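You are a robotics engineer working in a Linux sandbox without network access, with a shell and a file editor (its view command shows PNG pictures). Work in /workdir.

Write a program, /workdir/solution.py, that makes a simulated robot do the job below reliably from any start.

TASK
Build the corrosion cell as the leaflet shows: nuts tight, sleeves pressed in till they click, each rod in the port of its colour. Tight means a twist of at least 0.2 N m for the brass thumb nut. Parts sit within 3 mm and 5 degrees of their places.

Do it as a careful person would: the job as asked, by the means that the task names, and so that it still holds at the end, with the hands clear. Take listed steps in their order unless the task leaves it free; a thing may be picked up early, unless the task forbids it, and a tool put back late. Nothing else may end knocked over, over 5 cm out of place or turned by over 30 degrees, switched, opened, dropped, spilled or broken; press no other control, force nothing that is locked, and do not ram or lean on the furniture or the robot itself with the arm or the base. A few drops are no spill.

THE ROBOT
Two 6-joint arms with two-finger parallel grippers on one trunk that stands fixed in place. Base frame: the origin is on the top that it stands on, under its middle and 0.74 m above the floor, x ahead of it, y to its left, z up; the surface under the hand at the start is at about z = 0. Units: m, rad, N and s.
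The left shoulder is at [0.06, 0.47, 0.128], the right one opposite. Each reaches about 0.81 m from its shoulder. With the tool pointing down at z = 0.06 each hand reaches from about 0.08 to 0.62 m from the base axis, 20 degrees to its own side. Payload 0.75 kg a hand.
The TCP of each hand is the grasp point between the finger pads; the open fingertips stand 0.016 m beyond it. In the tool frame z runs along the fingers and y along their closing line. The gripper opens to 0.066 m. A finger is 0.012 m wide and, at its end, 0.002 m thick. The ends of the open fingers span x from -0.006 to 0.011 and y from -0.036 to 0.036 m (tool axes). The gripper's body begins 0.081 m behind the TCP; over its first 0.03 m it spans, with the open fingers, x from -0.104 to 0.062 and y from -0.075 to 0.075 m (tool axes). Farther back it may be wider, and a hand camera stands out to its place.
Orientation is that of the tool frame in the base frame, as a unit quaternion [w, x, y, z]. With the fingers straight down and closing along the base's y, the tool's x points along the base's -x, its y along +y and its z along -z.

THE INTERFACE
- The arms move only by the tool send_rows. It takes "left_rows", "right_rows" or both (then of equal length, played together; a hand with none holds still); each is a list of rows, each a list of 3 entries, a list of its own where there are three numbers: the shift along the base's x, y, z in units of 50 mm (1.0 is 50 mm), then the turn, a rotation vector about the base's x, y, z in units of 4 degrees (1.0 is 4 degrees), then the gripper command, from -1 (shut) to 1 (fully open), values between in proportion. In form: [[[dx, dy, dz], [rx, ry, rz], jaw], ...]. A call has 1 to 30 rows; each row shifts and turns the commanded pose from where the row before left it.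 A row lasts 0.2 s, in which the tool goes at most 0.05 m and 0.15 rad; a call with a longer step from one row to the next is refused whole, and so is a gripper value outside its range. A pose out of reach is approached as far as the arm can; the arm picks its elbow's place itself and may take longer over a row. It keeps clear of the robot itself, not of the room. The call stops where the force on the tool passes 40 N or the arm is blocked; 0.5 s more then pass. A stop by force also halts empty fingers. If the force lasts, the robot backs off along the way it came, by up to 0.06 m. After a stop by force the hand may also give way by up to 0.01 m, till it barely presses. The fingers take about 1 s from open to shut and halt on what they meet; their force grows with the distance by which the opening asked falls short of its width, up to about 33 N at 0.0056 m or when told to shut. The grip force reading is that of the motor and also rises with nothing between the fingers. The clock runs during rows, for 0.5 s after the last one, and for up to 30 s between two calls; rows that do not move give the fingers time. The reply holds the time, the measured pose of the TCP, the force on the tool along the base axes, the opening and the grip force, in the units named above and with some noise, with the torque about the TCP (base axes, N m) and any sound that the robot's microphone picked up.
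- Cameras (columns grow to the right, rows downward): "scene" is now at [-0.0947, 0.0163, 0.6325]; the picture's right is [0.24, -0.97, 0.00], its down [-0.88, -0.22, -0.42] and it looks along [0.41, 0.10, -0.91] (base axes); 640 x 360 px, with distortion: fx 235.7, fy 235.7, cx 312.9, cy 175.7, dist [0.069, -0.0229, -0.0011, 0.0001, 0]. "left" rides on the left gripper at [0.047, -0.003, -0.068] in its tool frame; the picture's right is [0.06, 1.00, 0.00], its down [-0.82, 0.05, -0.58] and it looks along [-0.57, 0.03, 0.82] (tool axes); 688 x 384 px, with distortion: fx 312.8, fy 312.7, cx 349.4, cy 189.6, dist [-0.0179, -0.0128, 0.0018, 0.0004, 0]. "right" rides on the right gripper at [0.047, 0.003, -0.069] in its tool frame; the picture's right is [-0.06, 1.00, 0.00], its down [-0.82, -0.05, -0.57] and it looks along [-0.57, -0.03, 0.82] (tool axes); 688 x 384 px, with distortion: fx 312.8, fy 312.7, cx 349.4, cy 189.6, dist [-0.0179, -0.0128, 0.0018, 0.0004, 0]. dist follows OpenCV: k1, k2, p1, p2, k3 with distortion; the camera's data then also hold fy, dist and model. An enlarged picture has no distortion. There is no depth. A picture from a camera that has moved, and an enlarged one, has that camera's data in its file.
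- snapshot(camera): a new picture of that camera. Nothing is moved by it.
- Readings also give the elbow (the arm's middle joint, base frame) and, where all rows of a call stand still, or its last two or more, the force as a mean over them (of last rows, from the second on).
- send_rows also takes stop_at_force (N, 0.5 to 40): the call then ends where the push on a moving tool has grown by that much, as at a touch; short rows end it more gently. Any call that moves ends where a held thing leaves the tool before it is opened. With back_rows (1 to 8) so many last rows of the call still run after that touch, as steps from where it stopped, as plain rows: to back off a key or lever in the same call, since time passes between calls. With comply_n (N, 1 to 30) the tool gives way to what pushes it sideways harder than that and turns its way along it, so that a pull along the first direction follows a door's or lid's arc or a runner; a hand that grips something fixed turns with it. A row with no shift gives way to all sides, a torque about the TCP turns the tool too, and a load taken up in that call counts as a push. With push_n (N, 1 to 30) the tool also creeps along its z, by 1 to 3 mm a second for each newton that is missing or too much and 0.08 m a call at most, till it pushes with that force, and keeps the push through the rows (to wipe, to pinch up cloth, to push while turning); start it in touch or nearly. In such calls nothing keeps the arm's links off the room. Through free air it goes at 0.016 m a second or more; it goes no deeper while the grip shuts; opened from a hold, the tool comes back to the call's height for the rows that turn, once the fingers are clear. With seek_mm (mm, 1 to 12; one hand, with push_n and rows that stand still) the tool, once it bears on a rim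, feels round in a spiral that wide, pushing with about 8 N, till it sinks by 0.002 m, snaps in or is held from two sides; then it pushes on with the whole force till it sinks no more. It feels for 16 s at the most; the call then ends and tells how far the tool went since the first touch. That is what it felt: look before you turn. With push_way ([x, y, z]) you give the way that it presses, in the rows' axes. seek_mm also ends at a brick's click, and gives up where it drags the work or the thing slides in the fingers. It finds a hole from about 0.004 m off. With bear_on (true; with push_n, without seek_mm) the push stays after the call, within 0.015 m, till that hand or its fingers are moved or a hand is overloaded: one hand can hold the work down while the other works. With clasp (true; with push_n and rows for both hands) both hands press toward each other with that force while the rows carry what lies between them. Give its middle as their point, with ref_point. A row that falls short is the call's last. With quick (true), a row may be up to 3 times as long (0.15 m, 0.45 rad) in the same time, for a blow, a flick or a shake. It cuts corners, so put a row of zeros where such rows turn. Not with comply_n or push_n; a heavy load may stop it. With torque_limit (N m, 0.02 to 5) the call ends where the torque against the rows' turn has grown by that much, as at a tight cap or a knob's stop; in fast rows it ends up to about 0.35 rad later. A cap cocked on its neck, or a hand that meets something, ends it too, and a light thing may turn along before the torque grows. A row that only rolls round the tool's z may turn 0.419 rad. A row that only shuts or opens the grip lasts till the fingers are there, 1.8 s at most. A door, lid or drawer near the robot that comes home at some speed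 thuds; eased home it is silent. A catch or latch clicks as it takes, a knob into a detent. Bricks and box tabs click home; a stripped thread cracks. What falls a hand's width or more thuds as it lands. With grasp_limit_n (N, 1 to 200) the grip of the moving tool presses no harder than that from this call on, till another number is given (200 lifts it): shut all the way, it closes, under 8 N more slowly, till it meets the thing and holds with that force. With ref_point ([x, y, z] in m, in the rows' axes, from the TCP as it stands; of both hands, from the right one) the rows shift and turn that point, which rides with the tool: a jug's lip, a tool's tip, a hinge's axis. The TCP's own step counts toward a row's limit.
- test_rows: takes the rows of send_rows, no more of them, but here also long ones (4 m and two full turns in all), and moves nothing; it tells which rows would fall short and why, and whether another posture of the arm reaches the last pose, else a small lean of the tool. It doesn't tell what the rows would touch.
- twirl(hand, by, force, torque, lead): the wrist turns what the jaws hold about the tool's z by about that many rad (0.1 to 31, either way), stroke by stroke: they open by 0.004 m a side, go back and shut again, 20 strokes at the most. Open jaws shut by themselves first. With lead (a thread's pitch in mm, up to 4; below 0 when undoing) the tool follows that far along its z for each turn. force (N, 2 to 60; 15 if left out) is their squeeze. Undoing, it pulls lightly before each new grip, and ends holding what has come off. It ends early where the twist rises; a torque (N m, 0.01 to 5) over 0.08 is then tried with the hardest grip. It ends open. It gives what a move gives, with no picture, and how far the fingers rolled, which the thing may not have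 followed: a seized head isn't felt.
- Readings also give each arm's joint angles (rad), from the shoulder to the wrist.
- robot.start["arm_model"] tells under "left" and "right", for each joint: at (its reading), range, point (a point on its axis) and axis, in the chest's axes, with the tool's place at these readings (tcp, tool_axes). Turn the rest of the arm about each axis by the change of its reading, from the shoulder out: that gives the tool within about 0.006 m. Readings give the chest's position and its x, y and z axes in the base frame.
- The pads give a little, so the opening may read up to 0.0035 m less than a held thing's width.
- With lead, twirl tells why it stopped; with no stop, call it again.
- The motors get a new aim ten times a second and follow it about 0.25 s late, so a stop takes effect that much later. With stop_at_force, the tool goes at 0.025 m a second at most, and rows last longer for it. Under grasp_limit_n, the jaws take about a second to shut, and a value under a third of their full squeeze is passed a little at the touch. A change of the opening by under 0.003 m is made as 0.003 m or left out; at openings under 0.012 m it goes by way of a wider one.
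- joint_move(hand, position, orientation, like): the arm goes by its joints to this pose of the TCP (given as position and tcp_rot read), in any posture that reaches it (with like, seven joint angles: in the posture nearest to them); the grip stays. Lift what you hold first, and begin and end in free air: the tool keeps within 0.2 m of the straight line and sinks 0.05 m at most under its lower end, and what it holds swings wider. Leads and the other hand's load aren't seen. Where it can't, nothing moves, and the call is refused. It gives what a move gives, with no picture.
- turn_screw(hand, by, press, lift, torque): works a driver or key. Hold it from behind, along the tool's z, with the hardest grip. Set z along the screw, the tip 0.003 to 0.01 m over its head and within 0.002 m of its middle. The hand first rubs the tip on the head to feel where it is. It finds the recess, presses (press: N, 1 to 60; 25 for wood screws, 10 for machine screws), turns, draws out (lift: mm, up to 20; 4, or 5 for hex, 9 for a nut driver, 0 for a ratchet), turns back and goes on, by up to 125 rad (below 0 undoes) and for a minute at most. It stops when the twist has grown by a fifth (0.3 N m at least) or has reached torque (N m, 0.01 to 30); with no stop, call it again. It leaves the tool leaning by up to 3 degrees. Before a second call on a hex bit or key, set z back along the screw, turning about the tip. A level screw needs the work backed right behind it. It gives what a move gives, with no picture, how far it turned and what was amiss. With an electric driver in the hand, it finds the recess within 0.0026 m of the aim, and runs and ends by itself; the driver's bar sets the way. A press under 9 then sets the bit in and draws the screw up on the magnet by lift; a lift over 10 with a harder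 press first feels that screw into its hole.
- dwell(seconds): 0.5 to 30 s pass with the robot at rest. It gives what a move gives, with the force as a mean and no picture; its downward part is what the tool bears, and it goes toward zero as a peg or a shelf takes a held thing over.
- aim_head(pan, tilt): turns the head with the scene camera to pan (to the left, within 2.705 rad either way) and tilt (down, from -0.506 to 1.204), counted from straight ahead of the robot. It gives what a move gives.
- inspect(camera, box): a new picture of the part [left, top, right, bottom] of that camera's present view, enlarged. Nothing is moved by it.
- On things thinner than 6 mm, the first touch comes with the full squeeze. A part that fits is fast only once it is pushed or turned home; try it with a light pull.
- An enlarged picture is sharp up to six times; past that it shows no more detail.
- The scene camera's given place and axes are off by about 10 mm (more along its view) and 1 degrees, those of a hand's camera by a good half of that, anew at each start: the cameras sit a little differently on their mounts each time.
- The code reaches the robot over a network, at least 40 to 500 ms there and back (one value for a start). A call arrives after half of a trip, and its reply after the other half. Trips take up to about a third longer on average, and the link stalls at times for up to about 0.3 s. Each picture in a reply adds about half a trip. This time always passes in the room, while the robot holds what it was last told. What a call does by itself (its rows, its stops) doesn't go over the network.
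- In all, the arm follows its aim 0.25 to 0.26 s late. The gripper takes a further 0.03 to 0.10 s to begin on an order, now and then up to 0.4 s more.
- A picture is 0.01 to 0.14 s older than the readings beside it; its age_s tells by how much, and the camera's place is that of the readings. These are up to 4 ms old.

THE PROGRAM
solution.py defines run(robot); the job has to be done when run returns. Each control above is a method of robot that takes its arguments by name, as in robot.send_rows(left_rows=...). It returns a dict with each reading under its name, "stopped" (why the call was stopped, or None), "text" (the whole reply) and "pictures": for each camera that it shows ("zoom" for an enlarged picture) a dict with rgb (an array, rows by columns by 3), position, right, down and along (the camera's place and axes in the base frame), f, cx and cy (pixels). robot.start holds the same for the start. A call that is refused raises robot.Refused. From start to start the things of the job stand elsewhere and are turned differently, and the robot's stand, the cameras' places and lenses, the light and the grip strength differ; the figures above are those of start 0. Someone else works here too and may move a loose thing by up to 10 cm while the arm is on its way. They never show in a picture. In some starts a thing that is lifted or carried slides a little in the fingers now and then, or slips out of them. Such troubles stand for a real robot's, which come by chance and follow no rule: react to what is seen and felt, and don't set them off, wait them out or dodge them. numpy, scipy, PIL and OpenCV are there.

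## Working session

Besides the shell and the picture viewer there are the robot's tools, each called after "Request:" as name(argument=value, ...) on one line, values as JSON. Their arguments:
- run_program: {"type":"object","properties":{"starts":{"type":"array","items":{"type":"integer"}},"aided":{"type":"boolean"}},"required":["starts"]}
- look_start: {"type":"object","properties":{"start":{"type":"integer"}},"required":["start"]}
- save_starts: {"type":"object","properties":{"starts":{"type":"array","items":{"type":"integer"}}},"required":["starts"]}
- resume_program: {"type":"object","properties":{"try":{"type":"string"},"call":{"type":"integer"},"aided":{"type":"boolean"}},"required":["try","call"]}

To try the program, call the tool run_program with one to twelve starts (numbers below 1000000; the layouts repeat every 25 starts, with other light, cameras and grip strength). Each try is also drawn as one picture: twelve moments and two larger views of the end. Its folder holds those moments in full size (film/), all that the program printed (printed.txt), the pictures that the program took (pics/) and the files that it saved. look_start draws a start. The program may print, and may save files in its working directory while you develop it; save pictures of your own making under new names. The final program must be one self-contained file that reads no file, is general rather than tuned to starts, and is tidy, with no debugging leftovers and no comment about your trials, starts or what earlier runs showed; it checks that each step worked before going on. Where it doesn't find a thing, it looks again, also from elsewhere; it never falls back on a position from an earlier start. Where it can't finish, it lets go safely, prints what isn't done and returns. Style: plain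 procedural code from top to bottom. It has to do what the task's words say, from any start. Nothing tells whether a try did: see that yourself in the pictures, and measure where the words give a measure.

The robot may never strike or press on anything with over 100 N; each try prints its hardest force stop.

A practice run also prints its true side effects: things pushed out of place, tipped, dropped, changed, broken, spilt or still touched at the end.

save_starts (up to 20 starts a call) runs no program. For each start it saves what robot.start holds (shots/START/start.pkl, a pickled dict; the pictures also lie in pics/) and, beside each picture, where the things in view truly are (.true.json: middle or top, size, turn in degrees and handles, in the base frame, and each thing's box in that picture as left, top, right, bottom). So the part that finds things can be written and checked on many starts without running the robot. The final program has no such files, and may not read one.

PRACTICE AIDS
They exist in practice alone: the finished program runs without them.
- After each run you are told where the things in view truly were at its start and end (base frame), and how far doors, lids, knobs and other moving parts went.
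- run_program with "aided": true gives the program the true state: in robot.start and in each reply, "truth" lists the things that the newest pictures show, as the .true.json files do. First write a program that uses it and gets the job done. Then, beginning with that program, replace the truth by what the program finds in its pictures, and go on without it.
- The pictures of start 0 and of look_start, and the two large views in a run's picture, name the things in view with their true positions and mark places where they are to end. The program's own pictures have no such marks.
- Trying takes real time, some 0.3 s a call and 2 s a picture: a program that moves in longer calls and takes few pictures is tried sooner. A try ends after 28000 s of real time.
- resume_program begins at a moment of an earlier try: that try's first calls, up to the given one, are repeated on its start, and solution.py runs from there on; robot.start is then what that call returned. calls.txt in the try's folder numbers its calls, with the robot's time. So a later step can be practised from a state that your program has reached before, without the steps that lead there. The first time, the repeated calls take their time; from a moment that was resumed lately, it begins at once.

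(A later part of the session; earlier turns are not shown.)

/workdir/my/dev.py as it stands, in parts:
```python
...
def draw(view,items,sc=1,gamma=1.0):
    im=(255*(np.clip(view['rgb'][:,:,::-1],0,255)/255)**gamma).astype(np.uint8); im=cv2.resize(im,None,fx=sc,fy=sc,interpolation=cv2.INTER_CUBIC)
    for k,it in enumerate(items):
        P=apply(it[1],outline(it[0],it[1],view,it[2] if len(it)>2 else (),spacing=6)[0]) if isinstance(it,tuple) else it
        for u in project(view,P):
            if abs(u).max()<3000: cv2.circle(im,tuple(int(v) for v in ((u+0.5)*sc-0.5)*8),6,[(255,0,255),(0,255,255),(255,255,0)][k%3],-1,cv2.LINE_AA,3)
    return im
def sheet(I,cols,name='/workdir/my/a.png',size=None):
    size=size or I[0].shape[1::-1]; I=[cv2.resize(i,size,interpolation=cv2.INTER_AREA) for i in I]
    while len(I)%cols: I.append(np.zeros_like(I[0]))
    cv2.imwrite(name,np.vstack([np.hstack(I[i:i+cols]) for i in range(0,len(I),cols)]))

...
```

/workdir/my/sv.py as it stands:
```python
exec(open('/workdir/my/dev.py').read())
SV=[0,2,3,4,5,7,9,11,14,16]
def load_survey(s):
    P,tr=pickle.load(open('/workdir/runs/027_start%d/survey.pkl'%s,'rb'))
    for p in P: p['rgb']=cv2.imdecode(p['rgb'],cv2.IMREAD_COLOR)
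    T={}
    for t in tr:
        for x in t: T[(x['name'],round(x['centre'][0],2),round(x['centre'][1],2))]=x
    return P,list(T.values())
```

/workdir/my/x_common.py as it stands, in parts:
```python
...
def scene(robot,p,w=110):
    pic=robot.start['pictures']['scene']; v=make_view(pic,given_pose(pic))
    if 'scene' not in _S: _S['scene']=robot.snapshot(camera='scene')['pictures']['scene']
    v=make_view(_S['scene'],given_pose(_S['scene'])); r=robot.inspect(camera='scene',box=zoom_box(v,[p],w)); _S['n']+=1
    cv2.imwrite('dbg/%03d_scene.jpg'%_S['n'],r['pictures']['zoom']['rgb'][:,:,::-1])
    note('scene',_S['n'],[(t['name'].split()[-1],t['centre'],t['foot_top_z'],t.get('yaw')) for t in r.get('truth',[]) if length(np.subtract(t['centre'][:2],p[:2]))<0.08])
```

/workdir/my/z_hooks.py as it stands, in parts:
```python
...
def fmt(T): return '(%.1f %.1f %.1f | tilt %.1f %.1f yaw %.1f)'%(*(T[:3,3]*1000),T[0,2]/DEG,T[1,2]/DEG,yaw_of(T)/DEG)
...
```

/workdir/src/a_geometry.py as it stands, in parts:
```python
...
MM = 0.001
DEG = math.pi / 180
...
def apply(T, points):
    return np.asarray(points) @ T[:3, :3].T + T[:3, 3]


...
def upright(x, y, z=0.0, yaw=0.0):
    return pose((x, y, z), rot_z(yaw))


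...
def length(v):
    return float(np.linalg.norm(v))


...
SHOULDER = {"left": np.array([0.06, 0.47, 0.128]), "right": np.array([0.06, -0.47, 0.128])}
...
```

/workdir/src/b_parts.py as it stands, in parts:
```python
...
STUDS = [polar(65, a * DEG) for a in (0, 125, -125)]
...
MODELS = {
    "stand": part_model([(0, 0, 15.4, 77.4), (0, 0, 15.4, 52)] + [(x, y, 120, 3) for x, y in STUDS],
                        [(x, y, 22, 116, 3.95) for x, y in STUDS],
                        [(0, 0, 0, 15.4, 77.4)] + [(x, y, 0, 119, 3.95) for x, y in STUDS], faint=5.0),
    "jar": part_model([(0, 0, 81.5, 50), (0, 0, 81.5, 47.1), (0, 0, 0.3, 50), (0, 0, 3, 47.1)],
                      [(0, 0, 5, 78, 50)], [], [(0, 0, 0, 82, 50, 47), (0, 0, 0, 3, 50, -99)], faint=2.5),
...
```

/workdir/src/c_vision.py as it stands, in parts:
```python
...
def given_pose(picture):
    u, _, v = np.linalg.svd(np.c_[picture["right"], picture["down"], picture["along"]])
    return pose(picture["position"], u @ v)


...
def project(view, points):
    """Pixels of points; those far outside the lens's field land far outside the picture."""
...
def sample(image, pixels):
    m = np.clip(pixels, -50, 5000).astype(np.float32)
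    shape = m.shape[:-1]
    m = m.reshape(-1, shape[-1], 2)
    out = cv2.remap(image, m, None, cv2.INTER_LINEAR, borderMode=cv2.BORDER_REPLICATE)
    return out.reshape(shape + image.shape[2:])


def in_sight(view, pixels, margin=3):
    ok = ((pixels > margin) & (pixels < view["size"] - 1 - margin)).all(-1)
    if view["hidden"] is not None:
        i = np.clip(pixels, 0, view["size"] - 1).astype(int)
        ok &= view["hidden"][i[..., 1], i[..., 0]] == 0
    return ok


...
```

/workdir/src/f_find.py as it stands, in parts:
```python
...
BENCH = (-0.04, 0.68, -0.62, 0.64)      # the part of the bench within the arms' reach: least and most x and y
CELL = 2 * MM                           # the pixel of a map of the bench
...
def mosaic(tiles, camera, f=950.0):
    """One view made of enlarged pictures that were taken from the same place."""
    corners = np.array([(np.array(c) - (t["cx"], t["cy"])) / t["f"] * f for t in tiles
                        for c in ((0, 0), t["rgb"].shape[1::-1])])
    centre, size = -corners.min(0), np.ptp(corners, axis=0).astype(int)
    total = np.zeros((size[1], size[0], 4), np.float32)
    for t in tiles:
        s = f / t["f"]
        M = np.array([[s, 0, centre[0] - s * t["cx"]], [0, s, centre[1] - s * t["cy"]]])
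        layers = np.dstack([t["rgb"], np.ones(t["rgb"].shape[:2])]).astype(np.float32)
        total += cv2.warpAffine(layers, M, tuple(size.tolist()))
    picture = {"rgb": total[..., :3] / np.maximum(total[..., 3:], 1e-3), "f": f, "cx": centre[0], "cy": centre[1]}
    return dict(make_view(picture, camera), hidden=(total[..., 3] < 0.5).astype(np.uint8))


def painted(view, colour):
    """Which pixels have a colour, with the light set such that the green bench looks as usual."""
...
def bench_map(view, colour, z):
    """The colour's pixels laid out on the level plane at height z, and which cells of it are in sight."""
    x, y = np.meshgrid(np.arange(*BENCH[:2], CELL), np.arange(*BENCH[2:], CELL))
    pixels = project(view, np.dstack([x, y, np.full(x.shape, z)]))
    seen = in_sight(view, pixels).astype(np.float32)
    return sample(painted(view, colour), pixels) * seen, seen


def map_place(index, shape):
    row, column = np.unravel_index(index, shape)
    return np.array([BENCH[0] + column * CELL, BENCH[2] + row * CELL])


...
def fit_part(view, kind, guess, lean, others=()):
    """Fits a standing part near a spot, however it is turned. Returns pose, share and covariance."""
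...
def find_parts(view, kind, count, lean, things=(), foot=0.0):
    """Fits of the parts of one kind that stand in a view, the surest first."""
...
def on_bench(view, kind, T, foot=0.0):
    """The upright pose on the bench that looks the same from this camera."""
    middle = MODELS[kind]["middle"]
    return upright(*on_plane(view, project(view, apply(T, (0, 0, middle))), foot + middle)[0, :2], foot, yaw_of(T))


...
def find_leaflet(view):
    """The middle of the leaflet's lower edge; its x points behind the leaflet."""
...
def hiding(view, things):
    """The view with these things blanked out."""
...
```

View /workdir/my/a.png

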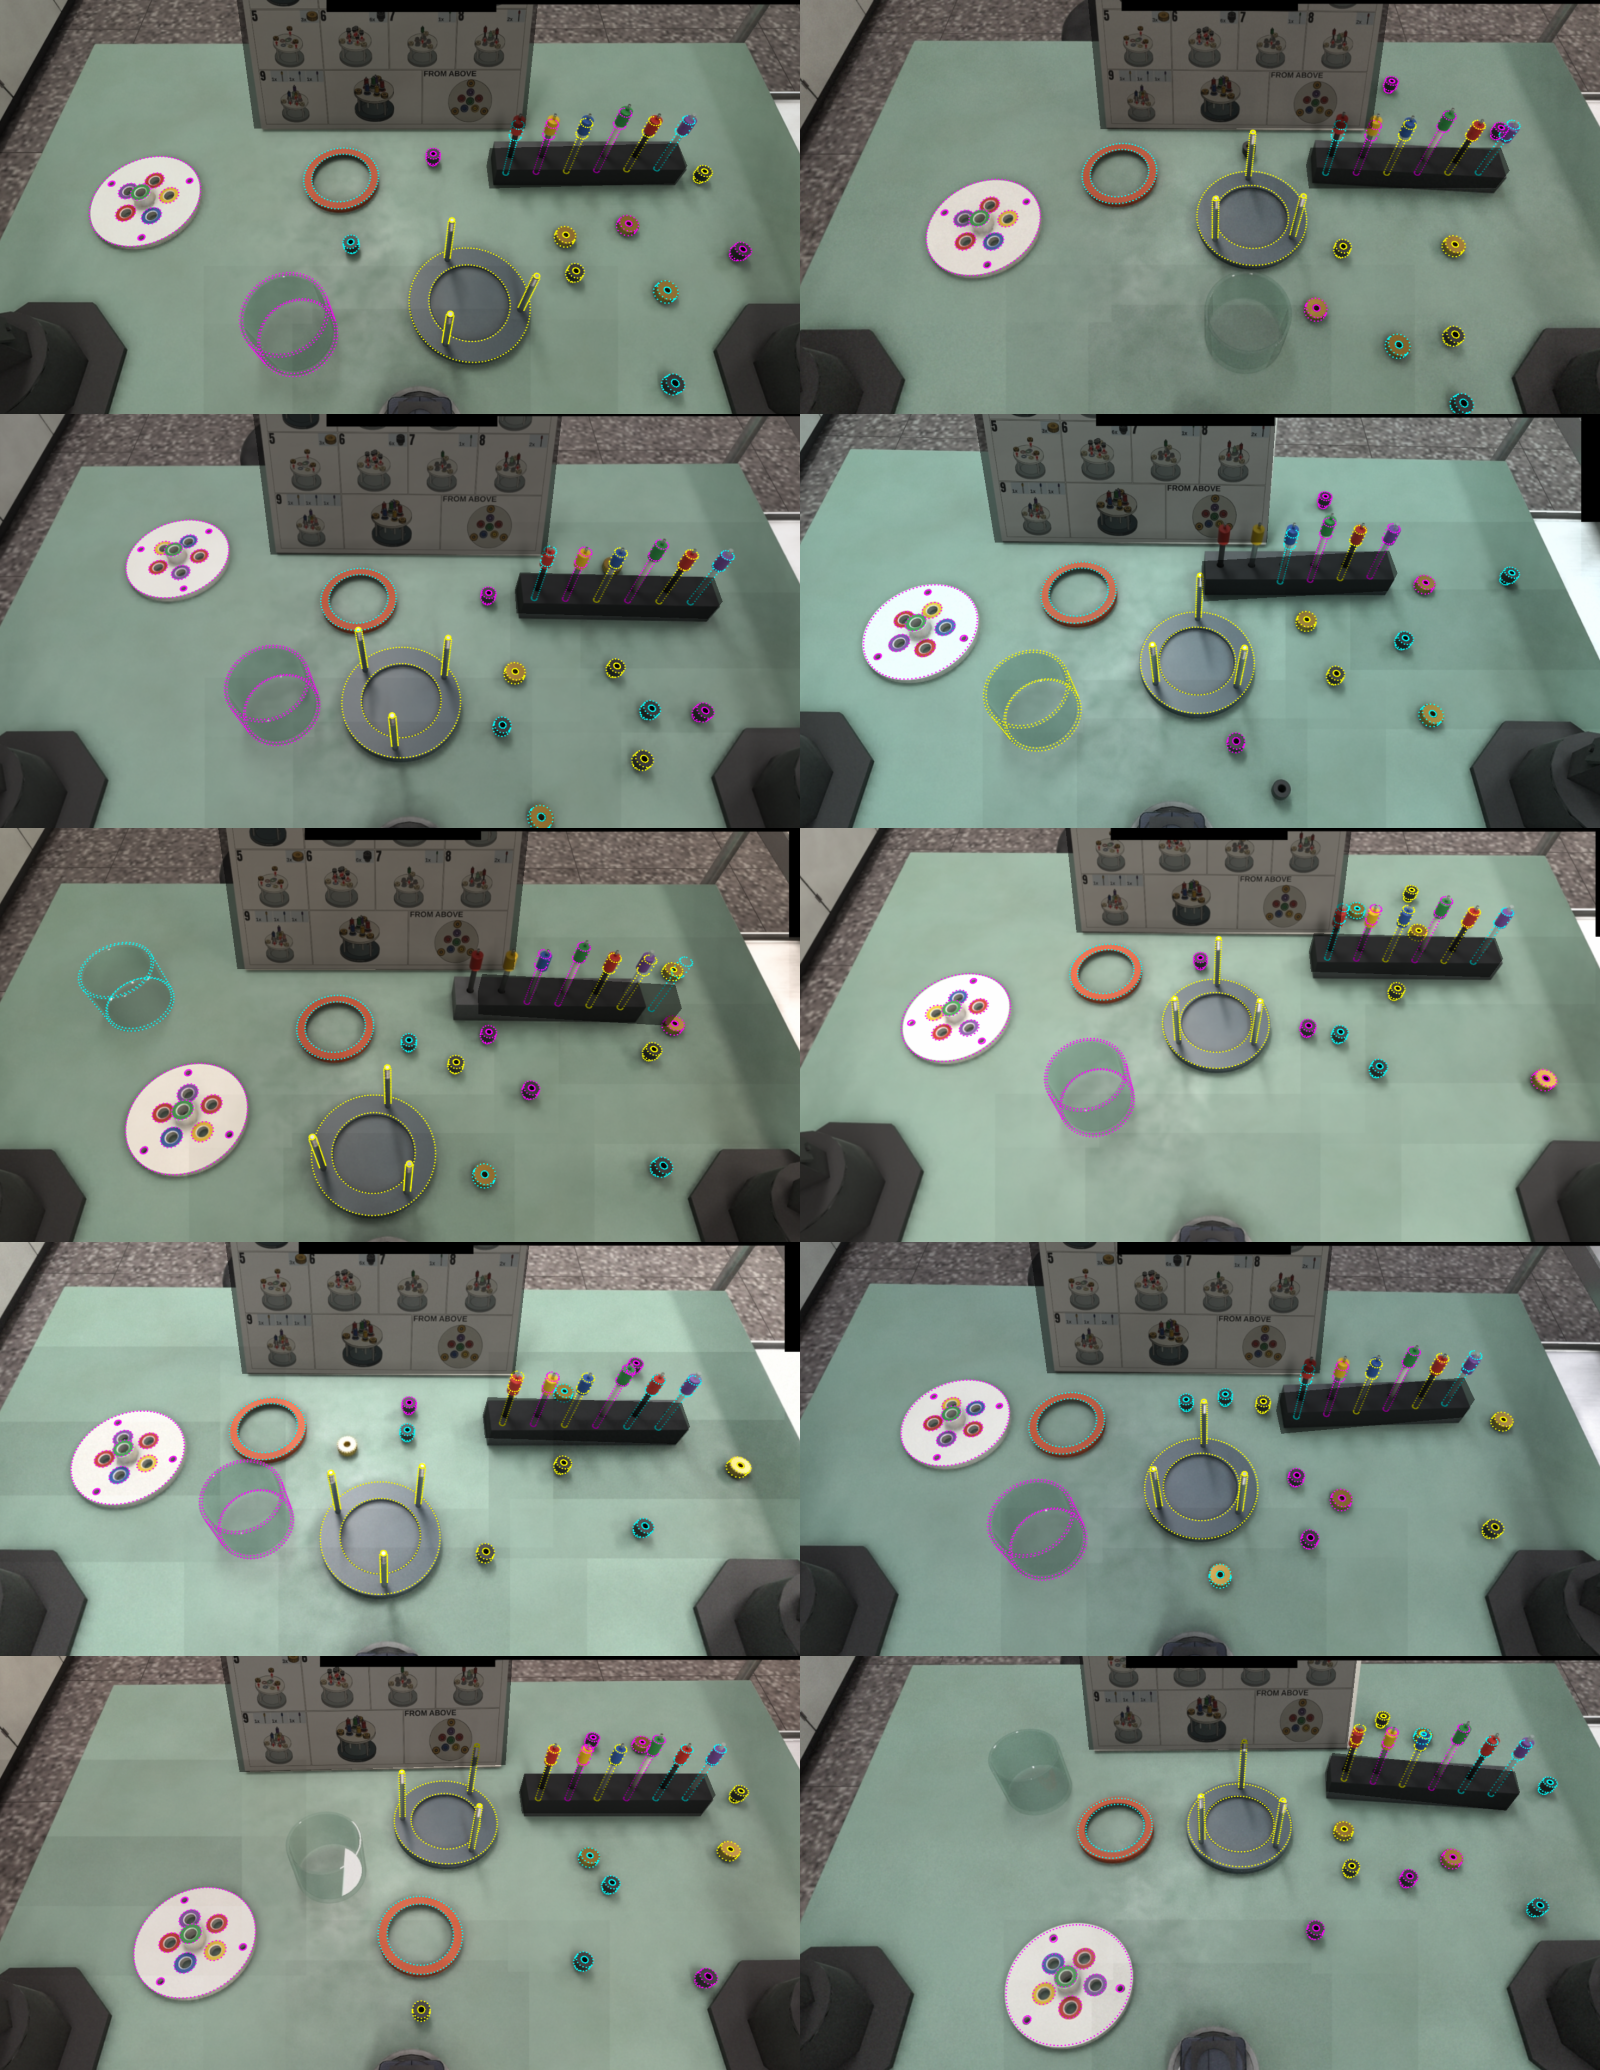

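```bash
cd /workdir && python3 my/t13.py -v 2 14 16 4 2>&1 | grep -E "jar|sleeve|^[0-9]" | cut -c1-150; python3 - <<'E'
exec(open('/workdir/my/sv.py').read())
for s in (2,14,16,4):
    P,T=load_survey(s)
    print(s,[(t['name'].split()[-1],t['centre'][:2]) for t in T if t['name'].split()[-1] in('jar','sleeve')])
E
```

```text
  spot jar [ 572. -542.] (575.5 -556.0 -0.1 | tilt -0.11 0.04 yaw -0.00) 0.45
  spot jar [ 150. -552.] (143.8 -569.0 -1.6 | tilt 0.72 -0.08 yaw -0.00) 0.39
  spot jar [ 372. -548.] (375.9 -564.7 1.5 | tilt -0.65 0.19 yaw -0.00) 0.36
  spot jar [ 448. -544.] (462.5 -556.7 -0.2 | tilt 0.30 -0.25 yaw -0.00) 0.31
  spot sleeve [ 424. -174.] (418.4 -169.1 -0.9 | tilt 0.00 0.00 yaw -0.00) 0.32
  spot sleeve [ 248. -180.] (244.5 -179.4 -1.6 | tilt -0.02 -0.04 yaw 0.00) 0.96
  spot sleeve [ 422. -210.] (415.1 -215.0 -1.3 | tilt -0.00 0.01 yaw -0.00) 0.20
  spot sleeve [ 670. -606.] (678.3 -606.8 1.1 | tilt 0.05 0.03 yaw 0.00) 0.50
  spot sleeve [ 562. -306.] (554.7 -304.0 0.1 | tilt 0.01 -0.13 yaw 0.00) 0.97
  spot sleeve [  44. -290.] (42.8 -289.0 -1.8 | tilt 0.03 -0.01 yaw 0.00) 0.97
  spot sleeve [ 460. -460.] (453.5 -457.3 -1.4 | tilt 0.06 -0.03 yaw 0.00) 0.97
  spot sleeve [678. 224.] (679.6 219.5 0.3 | tilt 0.01 0.01 yaw -0.00) 0.14
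  spot sleeve [ 126. -302.] (122.6 -299.9 -1.8 | tilt 0.05 0.00 yaw -0.00) 0.97
2 10.7s (470.0 -42.0 0 lid 1.00 dyaw -0.3 stand 0.95 dyaw -0.1 gasket 1.00 rybgrp jar  nut 0.88 0.87 0.80 sleeve 0.97 0.97 0.97 0.97 0.96
  spot jar [ 614. -560.] (611.8 -570.7 1.4 | tilt -0.32 -0.15 yaw -0.00) 0.26
  spot jar [ 482. -540.] (486.3 -555.6 2.9 | tilt -0.17 0.13 yaw -0.00) 0.15
  spot jar [ 370. -226.] (374.0 -220.1 -0.5 | tilt -0.11 -0.07 yaw -0.00) 0.31
  spot jar [ 370. -344.] (371.4 -362.3 0.5 | tilt 0.18 0.28 yaw -0.00) 0.33
  spot sleeve [ 446. -522.] (439.0 -517.6 -1.6 | tilt -0.05 -0.05 yaw -0.00) 0.97
  spot sleeve [ 280. -284.] (273.9 -281.2 0.5 | tilt -0.07 0.02 yaw -0.00) 0.94
  spot sleeve [ 166. -224.] (161.8 -222.7 0.0 | tilt 0.01 -0.01 yaw 0.00) 0.96
  spot sleeve [ 562. -312.] (554.7 -309.6 -1.1 | tilt -0.01 0.01 yaw -0.00) 1.00
  spot sleeve [102. -14.] (99.1 -15.5 -1.4 | tilt 0.07 0.02 yaw -0.00) 0.95
  spot sleeve [ 144. -376.] (140.0 -372.3 0.1 | tilt -0.01 0.06 yaw 0.00) 0.96
14 10.8s (504.0 58.0 0. lid 1.00 dyaw 0.8 stand 0.93 dyaw 0.7 gasket 1.00 rybgrp jar  nut 0.92 0.90 0.79 sleeve 1.00 0.97 0.96 0.96 0.95 0.94
  spot jar [ 666. -582.] (679.2 -591.9 1.5 | tilt 0.25 0.19 yaw -0.00) 0.49
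  spot jar [498. 298.] (483.9 289.7 -3.2 | tilt -0.13 0.26 yaw -0.00) 0.39
  spot jar [ 214. -574.] (229.9 -567.3 1.1 | tilt -0.06 0.13 yaw 0.00) 0.39
  spot jar [ 428. -576.] (434.3 -593.0 0.1 | tilt -0.03 0.17 yaw -0.00) 0.35
  spot sleeve [ 212. -136.] (205.6 -134.7 5.4 | tilt 0.01 -0.08 yaw -0.00) 0.97
  spot sleeve [ 466. -538.] (459.3 -532.8 -0.8 | tilt -0.14 -0.01 yaw -0.00) 0.90
  spot sleeve [ 310. -198.] (303.4 -196.8 1.1 | tilt -0.12 -0.05 yaw -0.00) 0.95
  spot sleeve [ 618. -298.] (609.6 -296.7 -0.0 | tilt -0.08 -0.03 yaw 0.00) 0.92
  spot sleeve [ 246. -446.] (240.4 -440.2 1.9 | tilt -0.11 -0.15 yaw -0.00) 0.94
  spot sleeve [ 292. -278.] (286.3 -274.7 1.6 | tilt -0.13 -0.04 yaw -0.00) 0.94
16 10.0s (552.0 -10.0 0 lid 1.00 dyaw 0.0 stand 0.93 dyaw 0.2 gasket 1.00 rybgrp jar  nut 0.76 0.70 0.60 sleeve 0.97 0.95 0.94 0.94 0.92 0.90
  spot jar [ 186. -506.] (192.7 -523.0 2.3 | tilt 0.10 -0.07 yaw -0.00) 0.18
  spot jar [ 558. -502.] (556.2 -515.8 0.7 | tilt 0.12 0.08 yaw 0.00) 0.25
  spot jar [178. 192.] (175.4 188.3 -0.4 | tilt 0.05 -1.06 yaw -0.00) 0.63
  spot jar [ 446. -496.] (464.3 -500.1 0.7 | tilt 0.44 0.07 yaw -0.00) 0.18
  spot sleeve [ 398. -496.] (392.9 -492.7 -3.1 | tilt -0.06 -0.20 yaw 0.00) 0.99
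  spot sleeve [ 558. -236.] (550.4 -233.7 -0.2 | tilt -0.02 -0.13 yaw -0.00) 0.99
  spot sleeve [134. -62.] (130.4 -62.4 1.0 | tilt 0.10 -0.05 yaw 0.00) 0.95
  spot sleeve [ 282. -308.] (276.6 -304.0 1.2 | tilt -0.07 -0.17 yaw 0.00) 0.96
  spot sleeve [ 430. -138.] (427.6 -145.6 0.4 | tilt 0.00 0.01 yaw -0.00) 0.32
  spot sleeve [   8. -574.] (7.0 -573.8 3.3 | tilt -0.06 -0.02 yaw 0.00) 0.29
  spot sleeve [ 228. -202.] (221.9 -199.7 2.6 | tilt -0.01 -0.14 yaw -0.00) 0.96
  spot sleeve [ 428. -122.] (434.7 -116.2 0.2 | tilt 0.04 0.07 yaw 0.00) 0.49
  spot sleeve [428. -88.] (435.0 -91.8 0.9 | tilt 0.04 0.01 yaw -0.00) 0.42
4 10.4s (468.0 88.0 0. lid 1.00 dyaw -0.7 stand 0.96 dyaw 0.1 gasket 1.00 bgrp jar 0.63 nut 0.82 0.82 0.81 sleeve 0.99 0.99 0.96 0.96 0.95
2 [('jar', [0.158, -0.043]), ('sleeve', [0.448, -0.062]), ('sleeve', [0.273, -0.182]), ('sleeve', [0.487, -0.466])]
14 [('jar', [0.304, 0.111]), ('sleeve', [0.137, -0.37]), ('sleeve', [0.55, -0.311]), ('sleeve', [0.432, -0.517])]
16 [('jar', [0.422, 0.265]), ('sleeve', [0.206, -0.435]), ('sleeve', [0.252, -0.271]), ('sleeve', [0.177, -0.134])]
4 [('jar', [0.167, 0.173]), ('sleeve', [0.126, -0.077]), ('sleeve', [0.393, -0.506]), ('sleeve', [0.547, -0.245])]
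```

```bash
cd /workdir && grep -E " at " runs/023_start13/log.txt | cut -c1-170; python3 - <<'E'
exec(open('/workdir/my/dev.py').read())
import json
for s in range(20):
    t=json.load(open(glob.glob('/workdir/shots/%d/pics/*scene.true.json'%s)[0]))
    t=t if isinstance(t,list) else t['things']
    st=[x for x in t if 'stand' in x['name']]
    if not st: print(s,'no stand'); continue
    st=st[0]; T=upright(*st['centre'][:2],0,(st['yaw']+90)*DEG)
    P=apply(T,[(x*MM,y*MM,0) for x,y in STUDS])
    print(s,st['centre'][:2],'R',np.linalg.norm((P-SHOULDER['right'])[:,:2],axis=1)*1e3//1,'L',np.linalg.norm((P-SHOULDER['left'])[:,:2],axis=1)*1e3//1,'minx %.0f'%(P[:,0].min()*1e3), 'L centre %.0f'%(1e3*length((T[:3,3]-SHOULDER['left'])[:2])))
E
```

```text
[180|369] at turned (-2.9 1.2 7.6 | tilt -0.7 -0.2 yaw 40.1) lag -6.9 [2.1 3.3 1.3] 0.02 0.0264
[184|379] at turned (-2.0 -0.2 7.2 | tilt -0.6 -0.0 yaw 39.7) lag -3.8 [2.7 4.  5.9] 0.05 0.0267
[188|389] at turned (-1.4 -0.5 6.9 | tilt -0.7 0.1 yaw 40.2) lag -11.5 [-2.5 -5.9  0.6] 0.03 0.0267
[192|399] at turned (-2.9 1.2 7.4 | tilt -0.6 -0.1 yaw 40.1) lag -6.9 [-1.1 -0.5  0. ] 0.02 0.0264
[196|410] at turned (-1.8 0.1 6.2 | tilt -0.5 0.1 yaw 40.0) lag -8.4 [-0.5 -0.2 -0.4] 0.01 0.0264
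[200|420] at turned (-1.5 -0.8 3.4 | tilt -0.4 0.3 yaw 39.8) lag -6.9 [1.4 4.  4.9] 0.03 0.0264
[204|430] at turned (-1.8 0.1 3.7 | tilt -0.4 0.4 yaw 39.9) lag -6.9 [-0.4 -1.2 -0.5] 0.04 0.0264
[208|441] at turned (-1.9 -0.0 2.8 | tilt -0.4 0.4 yaw 40.0) lag -8.4 [-1.3 -2.1 -0.5] 0.01 0.0264
[213|449] at -2.12 (-0.6 -0.9 0.7 | tilt -0.5 1.3 yaw -64.0) lag -6.9 [-0.4 -2.4  0.3] 0.09 0.0261
[215|452] at -1.87 (-0.9 -0.7 0.7 | tilt -0.3 1.3 yaw -78.2) lag -8.4 [-1.7 -3.9  0.8] 0.1 0.0261
[217|454] at -1.62 (-1.2 -1.2 0.7 | tilt -0.1 1.5 yaw -92.4) lag -11.4 [-4.  -6.4  0.7] 0.09 0.0261
[219|457] at -1.37 (-1.1 -1.1 0.4 | tilt 0.0 1.6 yaw -106.7) lag -11.4 [-5.3 -8.7  0.2] 0.11 0.0261
[221|459] at -1.12 (-1.3 -1.5 0.8 | tilt 0.3 1.8 yaw -121.1) lag -11.3 [-4.  -6.4 -0.5] 0.12 0.0261
[223|462] at -0.87 (-1.4 -1.3 0.8 | tilt 0.6 1.6 yaw -135.5) lag -11.3 [-2.9 -5.2  0.4] 0.1 0.0261
[225|464] at -0.62 (-1.4 -1.3 0.8 | tilt 0.7 1.5 yaw -149.8) lag -12.8 [-1.2  0.9 -0.2] 0.14 0.0261
[227|466] at -0.37 (-2.1 -1.3 0.4 | tilt 0.8 1.5 yaw -163.9) lag -14.3 [1.6 2.3 1.8] 0.1 0.0261
[229|469] at -0.12 (-1.4 -1.6 1.1 | tilt 0.8 1.3 yaw -178.4) lag -12.7 [1.4 0.7 1.4] 0.07 0.0261
[231|471] at 0.12 (-1.6 -0.7 1.1 | tilt 0.7 1.1 yaw 167.8) lag -20.3 [0.  0.9 0.5] 0.15 0.0258
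[233|474] at 0.37 (-1.8 -0.7 1.1 | tilt 0.9 0.8 yaw 153.4) lag -21.8 [2.  3.8 2.7] 0.2 0.0258
[235|476] at 0.61 (-2.1 -0.6 0.6 | tilt 0.7 0.8 yaw 139.7) lag -31.0 [ 0.6 -1.7  0.5] 0.24 0.0261
[237|479] at 0.85 (-1.5 -1.0 0.6 | tilt 0.5 0.8 yaw 125.8) lag -37.1 [-0.7 -0.6 -0.3] 0.3 0.0261
[239|481] at 1.10 (-1.9 -0.5 0.6 | tilt 0.5 0.6 yaw 111.3) lag -35.5 [1.8 0.3 1.6] 0.31 0.0261
[241|483] at 1.36 (-0.4 -0.7 0.6 | tilt 0.3 0.4 yaw 96.8) lag -34.0 [3.2 5.9 5.5] 0.23 0.0261
[243|486] at 1.61 (0.0 -1.4 0.6 | tilt 0.1 0.5 yaw 82.5) lag -33.9 [0.7 1.2 1.3] 0.27 0.0264
[245|488] at 1.86 (0.6 -3.2 -0.3 | tilt 0.1 0.8 yaw 67.9) lag -32.3 [-0.4 -2.5 -0.1] 0.21 0.0261
[247|491] at 2.11 (-0.7 -2.5 -0.3 | tilt 0.0 0.8 yaw 53.7) lag -32.3 [-1.3 -2.1 -0.1] 0.27 0.0258
[249|493] at 2.35 (-2.1 0.2 0.4 | tilt -0.1 0.3 yaw 40.1) lag -41.5 [2.1 3.9 0.2] 0.35 0.0261
[251|496] at 2.61 (-1.9 3.1 0.4 | tilt -0.7 -0.1 yaw 25.6) lag -33.8 [1.8 3.2 0.4] 0.29 0.0255
[253|498] at 2.86 (-1.2 4.5 1.0 | tilt -0.9 -0.2 yaw 10.8) lag -26.1 [ 0.   0.7 -3.5] 0.22 0.0243
0 [0.163, -0.066] R [460. 438. 352.] L [533. 505. 606.] minx 107 L centre 546
1 [0.174, -0.001] R [487. 536. 430.] L [516. 420. 518.] minx 126 L centre 485
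2 [0.326, -0.06] R [528. 514. 423.] L [622. 529. 628.] minx 287 L centre 593
3 [0.201, 0.011] R [493. 457. 560.] L [458. 543. 449.] minx 136 L centre 480
4 [0.242, -0.028] R [504. 517. 415.] L [557. 467. 568.] minx 203 L centre 530
5 [0.157, 0.018] R [496. 554. 449.] L [496. 397. 495.] minx 106 L centre 462
6 [0.307, -0.006] R [552. 564. 462.] L [575. 471. 562.] minx 264 L centre 536
7 [0.33, 0.0] R [577. 572. 477.] L [577. 477. 572.] minx 293 L centre 542
8 [0.279, 0.002] R [581. 468. 507.] L [461. 526. 576.] minx 223 L centre 517
9 [0.186, 0.011] R [478. 463. 560.] L [469. 535. 431.] minx 121 L centre 476
10 [0.165, -0.029] R [388. 494. 492.] L [569. 501. 455.] minx 121 L centre 510
11 [0.252, -0.006] R [527. 542. 439.] L [543. 449. 548.] minx 212 L centre 513
12 [0.33, -0.05] R [537. 527. 434.] L [618. 521. 618.] minx 293 L centre 586
13 [0.33, 0.0] R [577. 572. 477.] L [577. 477. 572.] minx 293 L centre 542
14 [0.386, -0.057] R [580. 465. 530.] L [567. 623. 681.] minx 331 L centre 620
15 [0.33, -0.05] R [537. 527. 434.] L [618. 521. 618.] minx 293 L centre 586
16 [0.347, -0.042] R [550. 546. 450.] L [624. 521. 613.] minx 306 L centre 587
17 [0.173, -0.002] R [488. 428. 534.] L [456. 550. 461.] minx 111 L centre 485
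18 [0.268, 0.009] R [555. 555. 457.] L [531. 443. 545.] minx 227 L centre 506
19 [0.298, 0.0] R [558. 561. 462.] L [560. 462. 559.] minx 260 L centre 527
```

```bash
cd /workdir && grep -E "nut" runs/023_start13/log.txt | grep -v STATE | sed -e "s/('stand'[^)]*), //" | cut -c1-200 | tail -23; grep -E "^\[21[01]" runs/023_start13/log.txt | cut -c1-200; for s in 0 1 2 3 4 5 6 7 8 9; do python3 - <<E
import pickle
d=pickle.load(open('/workdir/shots/$s/start.pkl','rb'))
t=d.get('text','')
import re
print($s,list(d.keys()) if $s==0 else '',re.findall(r'up to about [0-9.]+ N',t))
E
done; ls runs/023_start13
```

```text
[211|446] [('lid', [0.331, 0.0], [0.094, 0.122], -90.0), ('nut', [0.293, -0.053], [0.104, 0.119], 57.0)]
[214|449]        [('lid', [0.331, 0.0], [0.094, 0.122], -90.0), ('nut', [0.293, -0.053], [0.104, 0.119], 43.0)]
[216|452]        [('lid', [0.331, 0.0], [0.093, 0.123], -90.0), ('nut', [0.293, -0.053], [0.104, 0.119], 29.0)]
[218|454]        [('lid', [0.331, 0.0], [0.093, 0.124], -90.0), ('nut', [0.293, -0.053], [0.104, 0.119], 14.0)]
[220|457]        [('lid', [0.331, 0.0], [0.093, 0.125], -90.0), ('nut', [0.293, -0.053], [0.104, 0.119], 0.0)]
[222|459]        [('lid', [0.331, -0.001], [0.092, 0.127], -90.0), ('nut', [0.293, -0.053], [0.104, 0.119], -14.0)]
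[224|462]        [('lid', [0.33, -0.001], [0.092, 0.128], -90.0), ('nut', [0.293, -0.053], [0.104, 0.119], -29.0)]
[226|464]        [('lid', [0.33, -0.001], [0.091, 0.129], -90.0), ('nut', [0.293, -0.053], [0.104, 0.119], -43.0)]
[228|466]        [('lid', [0.33, -0.001], [0.091, 0.13], -90.0), ('nut', [0.293, -0.053], [0.104, 0.119], -57.0)]
[230|469]        [('lid', [0.33, -0.001], [0.09, 0.131], -90.0), ('nut', [0.293, -0.053], [0.104, 0.119], -72.0)]
[232|471]        [('lid', [0.33, -0.001], [0.09, 0.132], -90.0), ('nut', [0.293, -0.053], [0.103, 0.118], -85.0)]
[234|474]        [('lid', [0.33, -0.001], [0.09, 0.133], -90.0), ('nut', [0.293, -0.053], [0.103, 0.118], -100.0)]
[236|476]        [('lid', [0.33, -0.001], [0.09, 0.133], -90.0), ('nut', [0.293, -0.053], [0.103, 0.118], -113.0)]
[238|479]        [('lid', [0.33, -0.001], [0.089, 0.134], -90.0), ('nut', [0.293, -0.053], [0.103, 0.118], -127.0)]
[240|481]        [('lid', [0.33, -0.001], [0.089, 0.135], -90.0), ('nut', [0.293, -0.053], [0.103, 0.118], -140.0)]
[242|483]        [('lid', [0.33, -0.001], [0.088, 0.136], -90.0), ('nut', [0.293, -0.053], [0.103, 0.118], -146.0)]
[244|486]        [('lid', [0.33, -0.001], [0.088, 0.137], -90.0), ('nut', [0.293, -0.053], [0.103, 0.118], -146.0)]
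[246|488]        [('lid', [0.33, -0.001], [0.088, 0.137], -90.0), ('nut', [0.293, -0.053], [0.103, 0.118], -146.0)]
[248|491]        [('lid', [0.33, -0.001], [0.088, 0.137], -90.0), ('nut', [0.293, -0.053], [0.103, 0.118], -146.0)]
[250|493]        [('lid', [0.33, -0.001], [0.088, 0.137], -90.0), ('nut', [0.293, -0.053], [0.103, 0.118], -146.0)]
[252|496]        [('lid', [0.33, -0.001], [0.088, 0.137], -90.0), ('nut', [0.293, -0.053], [0.103, 0.118], -146.0)]
[254|498]        [('lid', [0.33, -0.003], [0.088, 0.137], -91.0), ('nut', [0.292, -0.055], [0.103, 0.118], -147.0)]
[210|446] STATE nutdown call 210
[211|446] [('stand', [0.33, 0.0], [0.0, 0.12], -90.0), ('lid', [0.331, 0.0], [0.094, 0.122], -90.0), ('nut', [0.293, -0.053], [0.104, 0.119], 57.0)]
0 ['stopped', 'text', 'clock', 'left_position', 'left_tcp_rot', 'left_ft_force', 'left_ft_torque', 'left_gripper_width', 'left_grip_force', 'left_joint angles', 'left_elbow', 'right_position', 'right_tcp_rot', 'right_ft_force', 'right_ft_torque', 'right_gripper_width', 'right_grip_force', 'right_joint angles', 'right_elbow', 'chest position', 'chest axes', 'head pan, tilt', 'pictures', 'arm_model'] []
1  []
2  []
3  []
4  []
5  []
6  []
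7  []
8  []
9  []
calls.txt
dbg
film
film.png
log.txt
pics
printed.txt
solution.py
state_nutdown.pkl
state_nuttight.pkl
```

```bash
cd /workdir && python3 - <<'E'
import re
s=open('src/f_find.py').read()
old=s[s.index("        layers = np.dstack([t[\"rgb\"]"):s.index("    picture = {\"rgb\": total")]
new='''        layers = np.dstack([t["rgb"], np.ones(t["rgb"].shape[:2])]).astype(np.float32)
        tile = cv2.warpAffine(layers, M, tuple(size.tolist()))
        both = (tile[..., 3] > 0.99) & (total[..., 3] > 0.99)
        if both.any():
            tile[..., :3] *= (total[both][:, :3] / total[both][:, 3:]).mean(0) / tile[both][:, :3].mean(0)
        total += tile
'''
open('src/f_find.py','w').write(s.replace(old,new))
E
cat > my/t14.py <<'E'
exec(open('/workdir/my/sv.py').read())
def note(*a): pass
ims=[]
for s in SV:
    P,T=load_survey(s); v=mosaic(P[1:],given_pose(P[0])); painted(v,'white')
    things=[dict(kind='leaflet',pose=find_leaflet(v))]
    for k in ('lid','stand','gasket'):
        f=find_parts(hiding(v,things),k,1,0.02); things.append(dict(kind=k,pose=on_bench(v,k,f[0][0])))
    w=hiding(v,things); score=0
    for z in (0.001,0.081):
        x, y = np.meshgrid(np.arange(*BENCH[:2], CELL), np.arange(*BENCH[2:], CELL))
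        px=project(w,np.dstack([x,y,np.full(x.shape,z)])); seen=in_sight(w,px)
        L=cv2.GaussianBlur(np.log(sample(cv2.GaussianBlur(w['rgb'][...,0],(0,0),1),px)+10),(0,0),0.8)
        g=np.dstack([cv2.Sobel(L,cv2.CV_32F,*d)/8 for d in((1,0),(0,1))]); m=np.linalg.norm(g,axis=2,keepdims=True)
        g=g/np.hypot(m,0.012)*seen[...,None]
        t=np.arange(-28,29)*2.; X,Y=np.meshgrid(t,t); r=np.hypot(X,Y); ring=abs(r-50)<2.5
        for i,c in enumerate((X,Y)): score=score+cv2.filter2D(g[...,i].astype(np.float32),-1,(ring*c/50/ring.sum()).astype(np.float32),borderType=cv2.BORDER_CONSTANT)/2
    j=[t for t in T if t['name'].endswith('jar')][0]['centre'][:2]; out=[]; sc=score.copy()
    for _ in range(3):
        p=map_place(sc.argmax(),sc.shape); out.append('%.2f(%.0f)'%(sc.max(),1e3*length(p-j))); r_,c_=np.unravel_index(sc.argmax(),sc.shape); cv2.circle(sc,(int(c_),int(r_)),40,0,-1)
        if _==0: p0=p
    f=fit_part(w,'jar',upright(*p0),0.02); print(s,*out,'fit %.2f'%f[1],fmt(f[0]))
    px=project(v,[(*p0,0.04)])[0].astype(int); im=draw(v,[(MODELS['jar'],f[0])])
    ims.append(im[max(0,px[1]-130):px[1]+130,px[0]-130:px[0]+130])
sheet(ims,5,size=(330,330))
E
python3 my/t14.py
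```

```text
0 0.49(188) 0.44(375) 0.44(522) fit 0.49 (9.1 -6.8 -3.2 | tilt -0.35 0.38 yaw -0.00)
2 0.48(388) 0.45(42) 0.44(178) fit 0.56 (13.5 -406.0 0.7 | tilt 0.27 0.13 yaw -0.00)
3 0.52(254) 0.51(17) 0.47(528) fit 0.53 (-4.9 4.6 3.6 | tilt -1.67 -0.17 yaw 0.00)
4 0.54(218) 0.50(400) 0.44(578) fit 0.49 (-6.8 17.1 0.9 | tilt -0.44 -0.09 yaw -0.00)
5 0.57(25) 0.43(854) 0.42(501) fit 0.67 (376.0 386.5 -1.8 | tilt -0.20 -0.85 yaw 0.00)
7 0.53(255) 0.48(26) 0.47(610) fit 0.43 (0.0 -13.6 -12.8 | tilt -1.23 0.07 yaw -0.00)
9 0.51(270) 0.45(389) 0.44(364) fit 0.55 (-3.6 3.4 2.2 | tilt -0.50 -0.43 yaw -0.00)
11 0.59(238) 0.56(5) 0.45(533) fit 0.52 (-0.3 15.7 -2.0 | tilt -0.31 -0.02 yaw 0.00)
14 0.52(320) 0.43(580) 0.40(405) fit 0.55 (-3.6 -0.5 -6.0 | tilt -0.83 0.04 yaw -0.00)
16 0.52(38) 0.51(479) 0.48(467) fit 0.63 (462.0 280.2 3.1 | tilt -2.07 -0.41 yaw -0.00)
```

View /workdir/my/a.png

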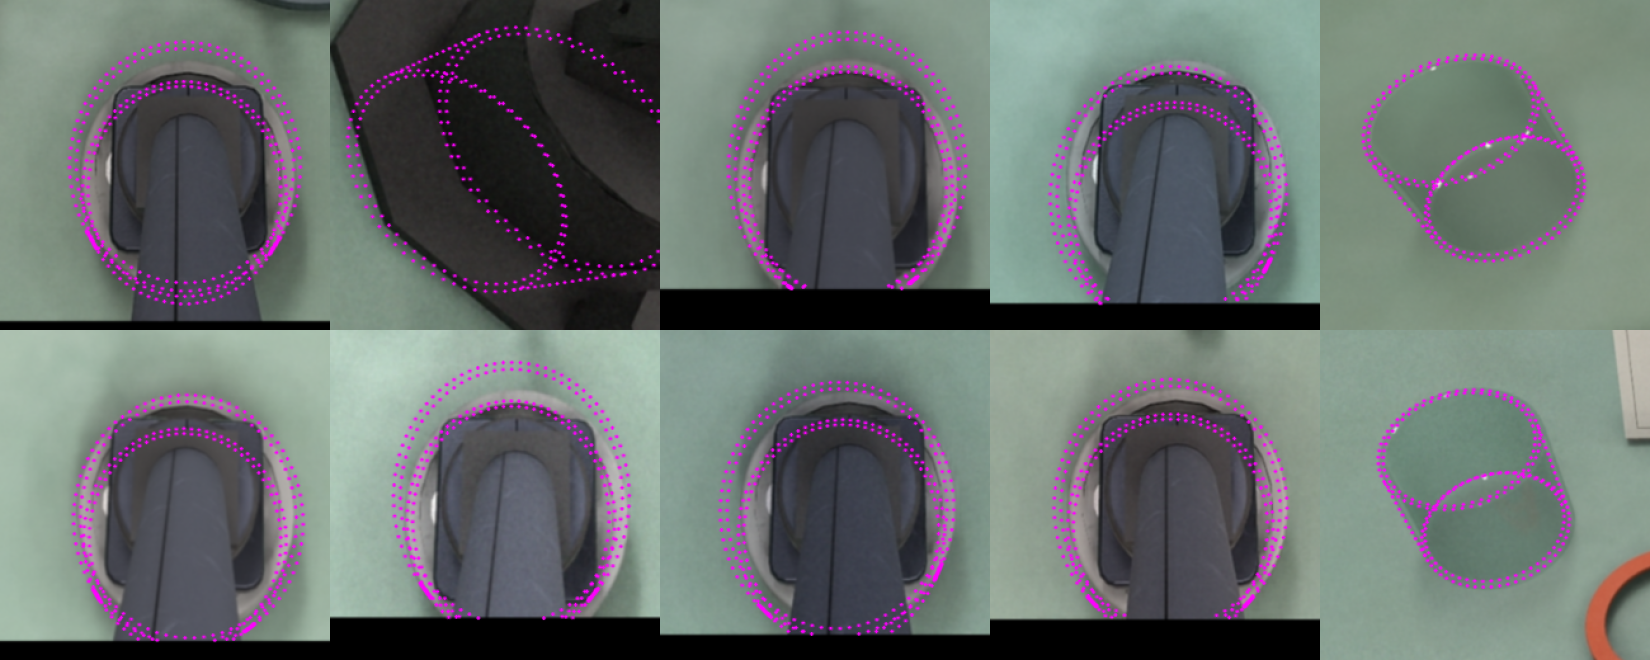

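```bash
cd /workdir && python3 - <<'E'
s=open('my/t14.py').read()
s=s.replace("seen=in_sight(w,px)","COLOURS['glass']=(140,22,0.09,0.42,0.45,1.3); seen=cv2.erode(bench_map(w,'glass',z)[0],np.ones((3,3)))")
open('my/t14.py','w').write(s)
E
python3 my/t14.py
```

```text
0 0.42(20) 0.32(183) 0.28(359) fit 0.64 (133.3 146.3 -9.5 | tilt -0.09 0.95 yaw -0.00)
2 0.45(42) 0.36(176) 0.26(272) fit 0.69 (131.6 -42.1 -4.7 | tilt -0.64 -0.06 yaw -0.00)
3 0.51(17) 0.35(243) 0.27(189) fit 0.62 (185.4 174.7 0.2 | tilt 0.02 -0.05 yaw 0.00)
4 0.43(11) 0.34(208) 0.29(400) fit 0.66 (175.9 188.5 -1.2 | tilt -0.07 -0.93 yaw -0.00)
5 0.56(27) 0.29(428) 0.27(495) fit 0.68 (376.4 386.9 -2.4 | tilt -0.21 -0.85 yaw -0.00)
7 0.48(26) 0.36(247) 0.33(662) fit 0.61 (217.2 139.6 -7.2 | tilt -0.39 1.14 yaw -0.00)
9 0.43(13) 0.31(357) 0.30(259) fit 0.57 (203.5 176.3 1.0 | tilt -0.20 0.07 yaw -0.00)
11 0.56(5) 0.39(229) 0.29(658) fit 0.64 (178.4 208.1 -4.5 | tilt -0.57 -1.31 yaw -0.00)
14 0.42(10) 0.31(307) 0.29(176) fit 0.65 (305.3 112.8 -4.8 | tilt -0.69 -0.28 yaw -0.00)
16 0.51(38) 0.33(465) 0.32(458) fit 0.63 (462.0 280.2 3.1 | tilt -2.07 -0.41 yaw -0.00)
```

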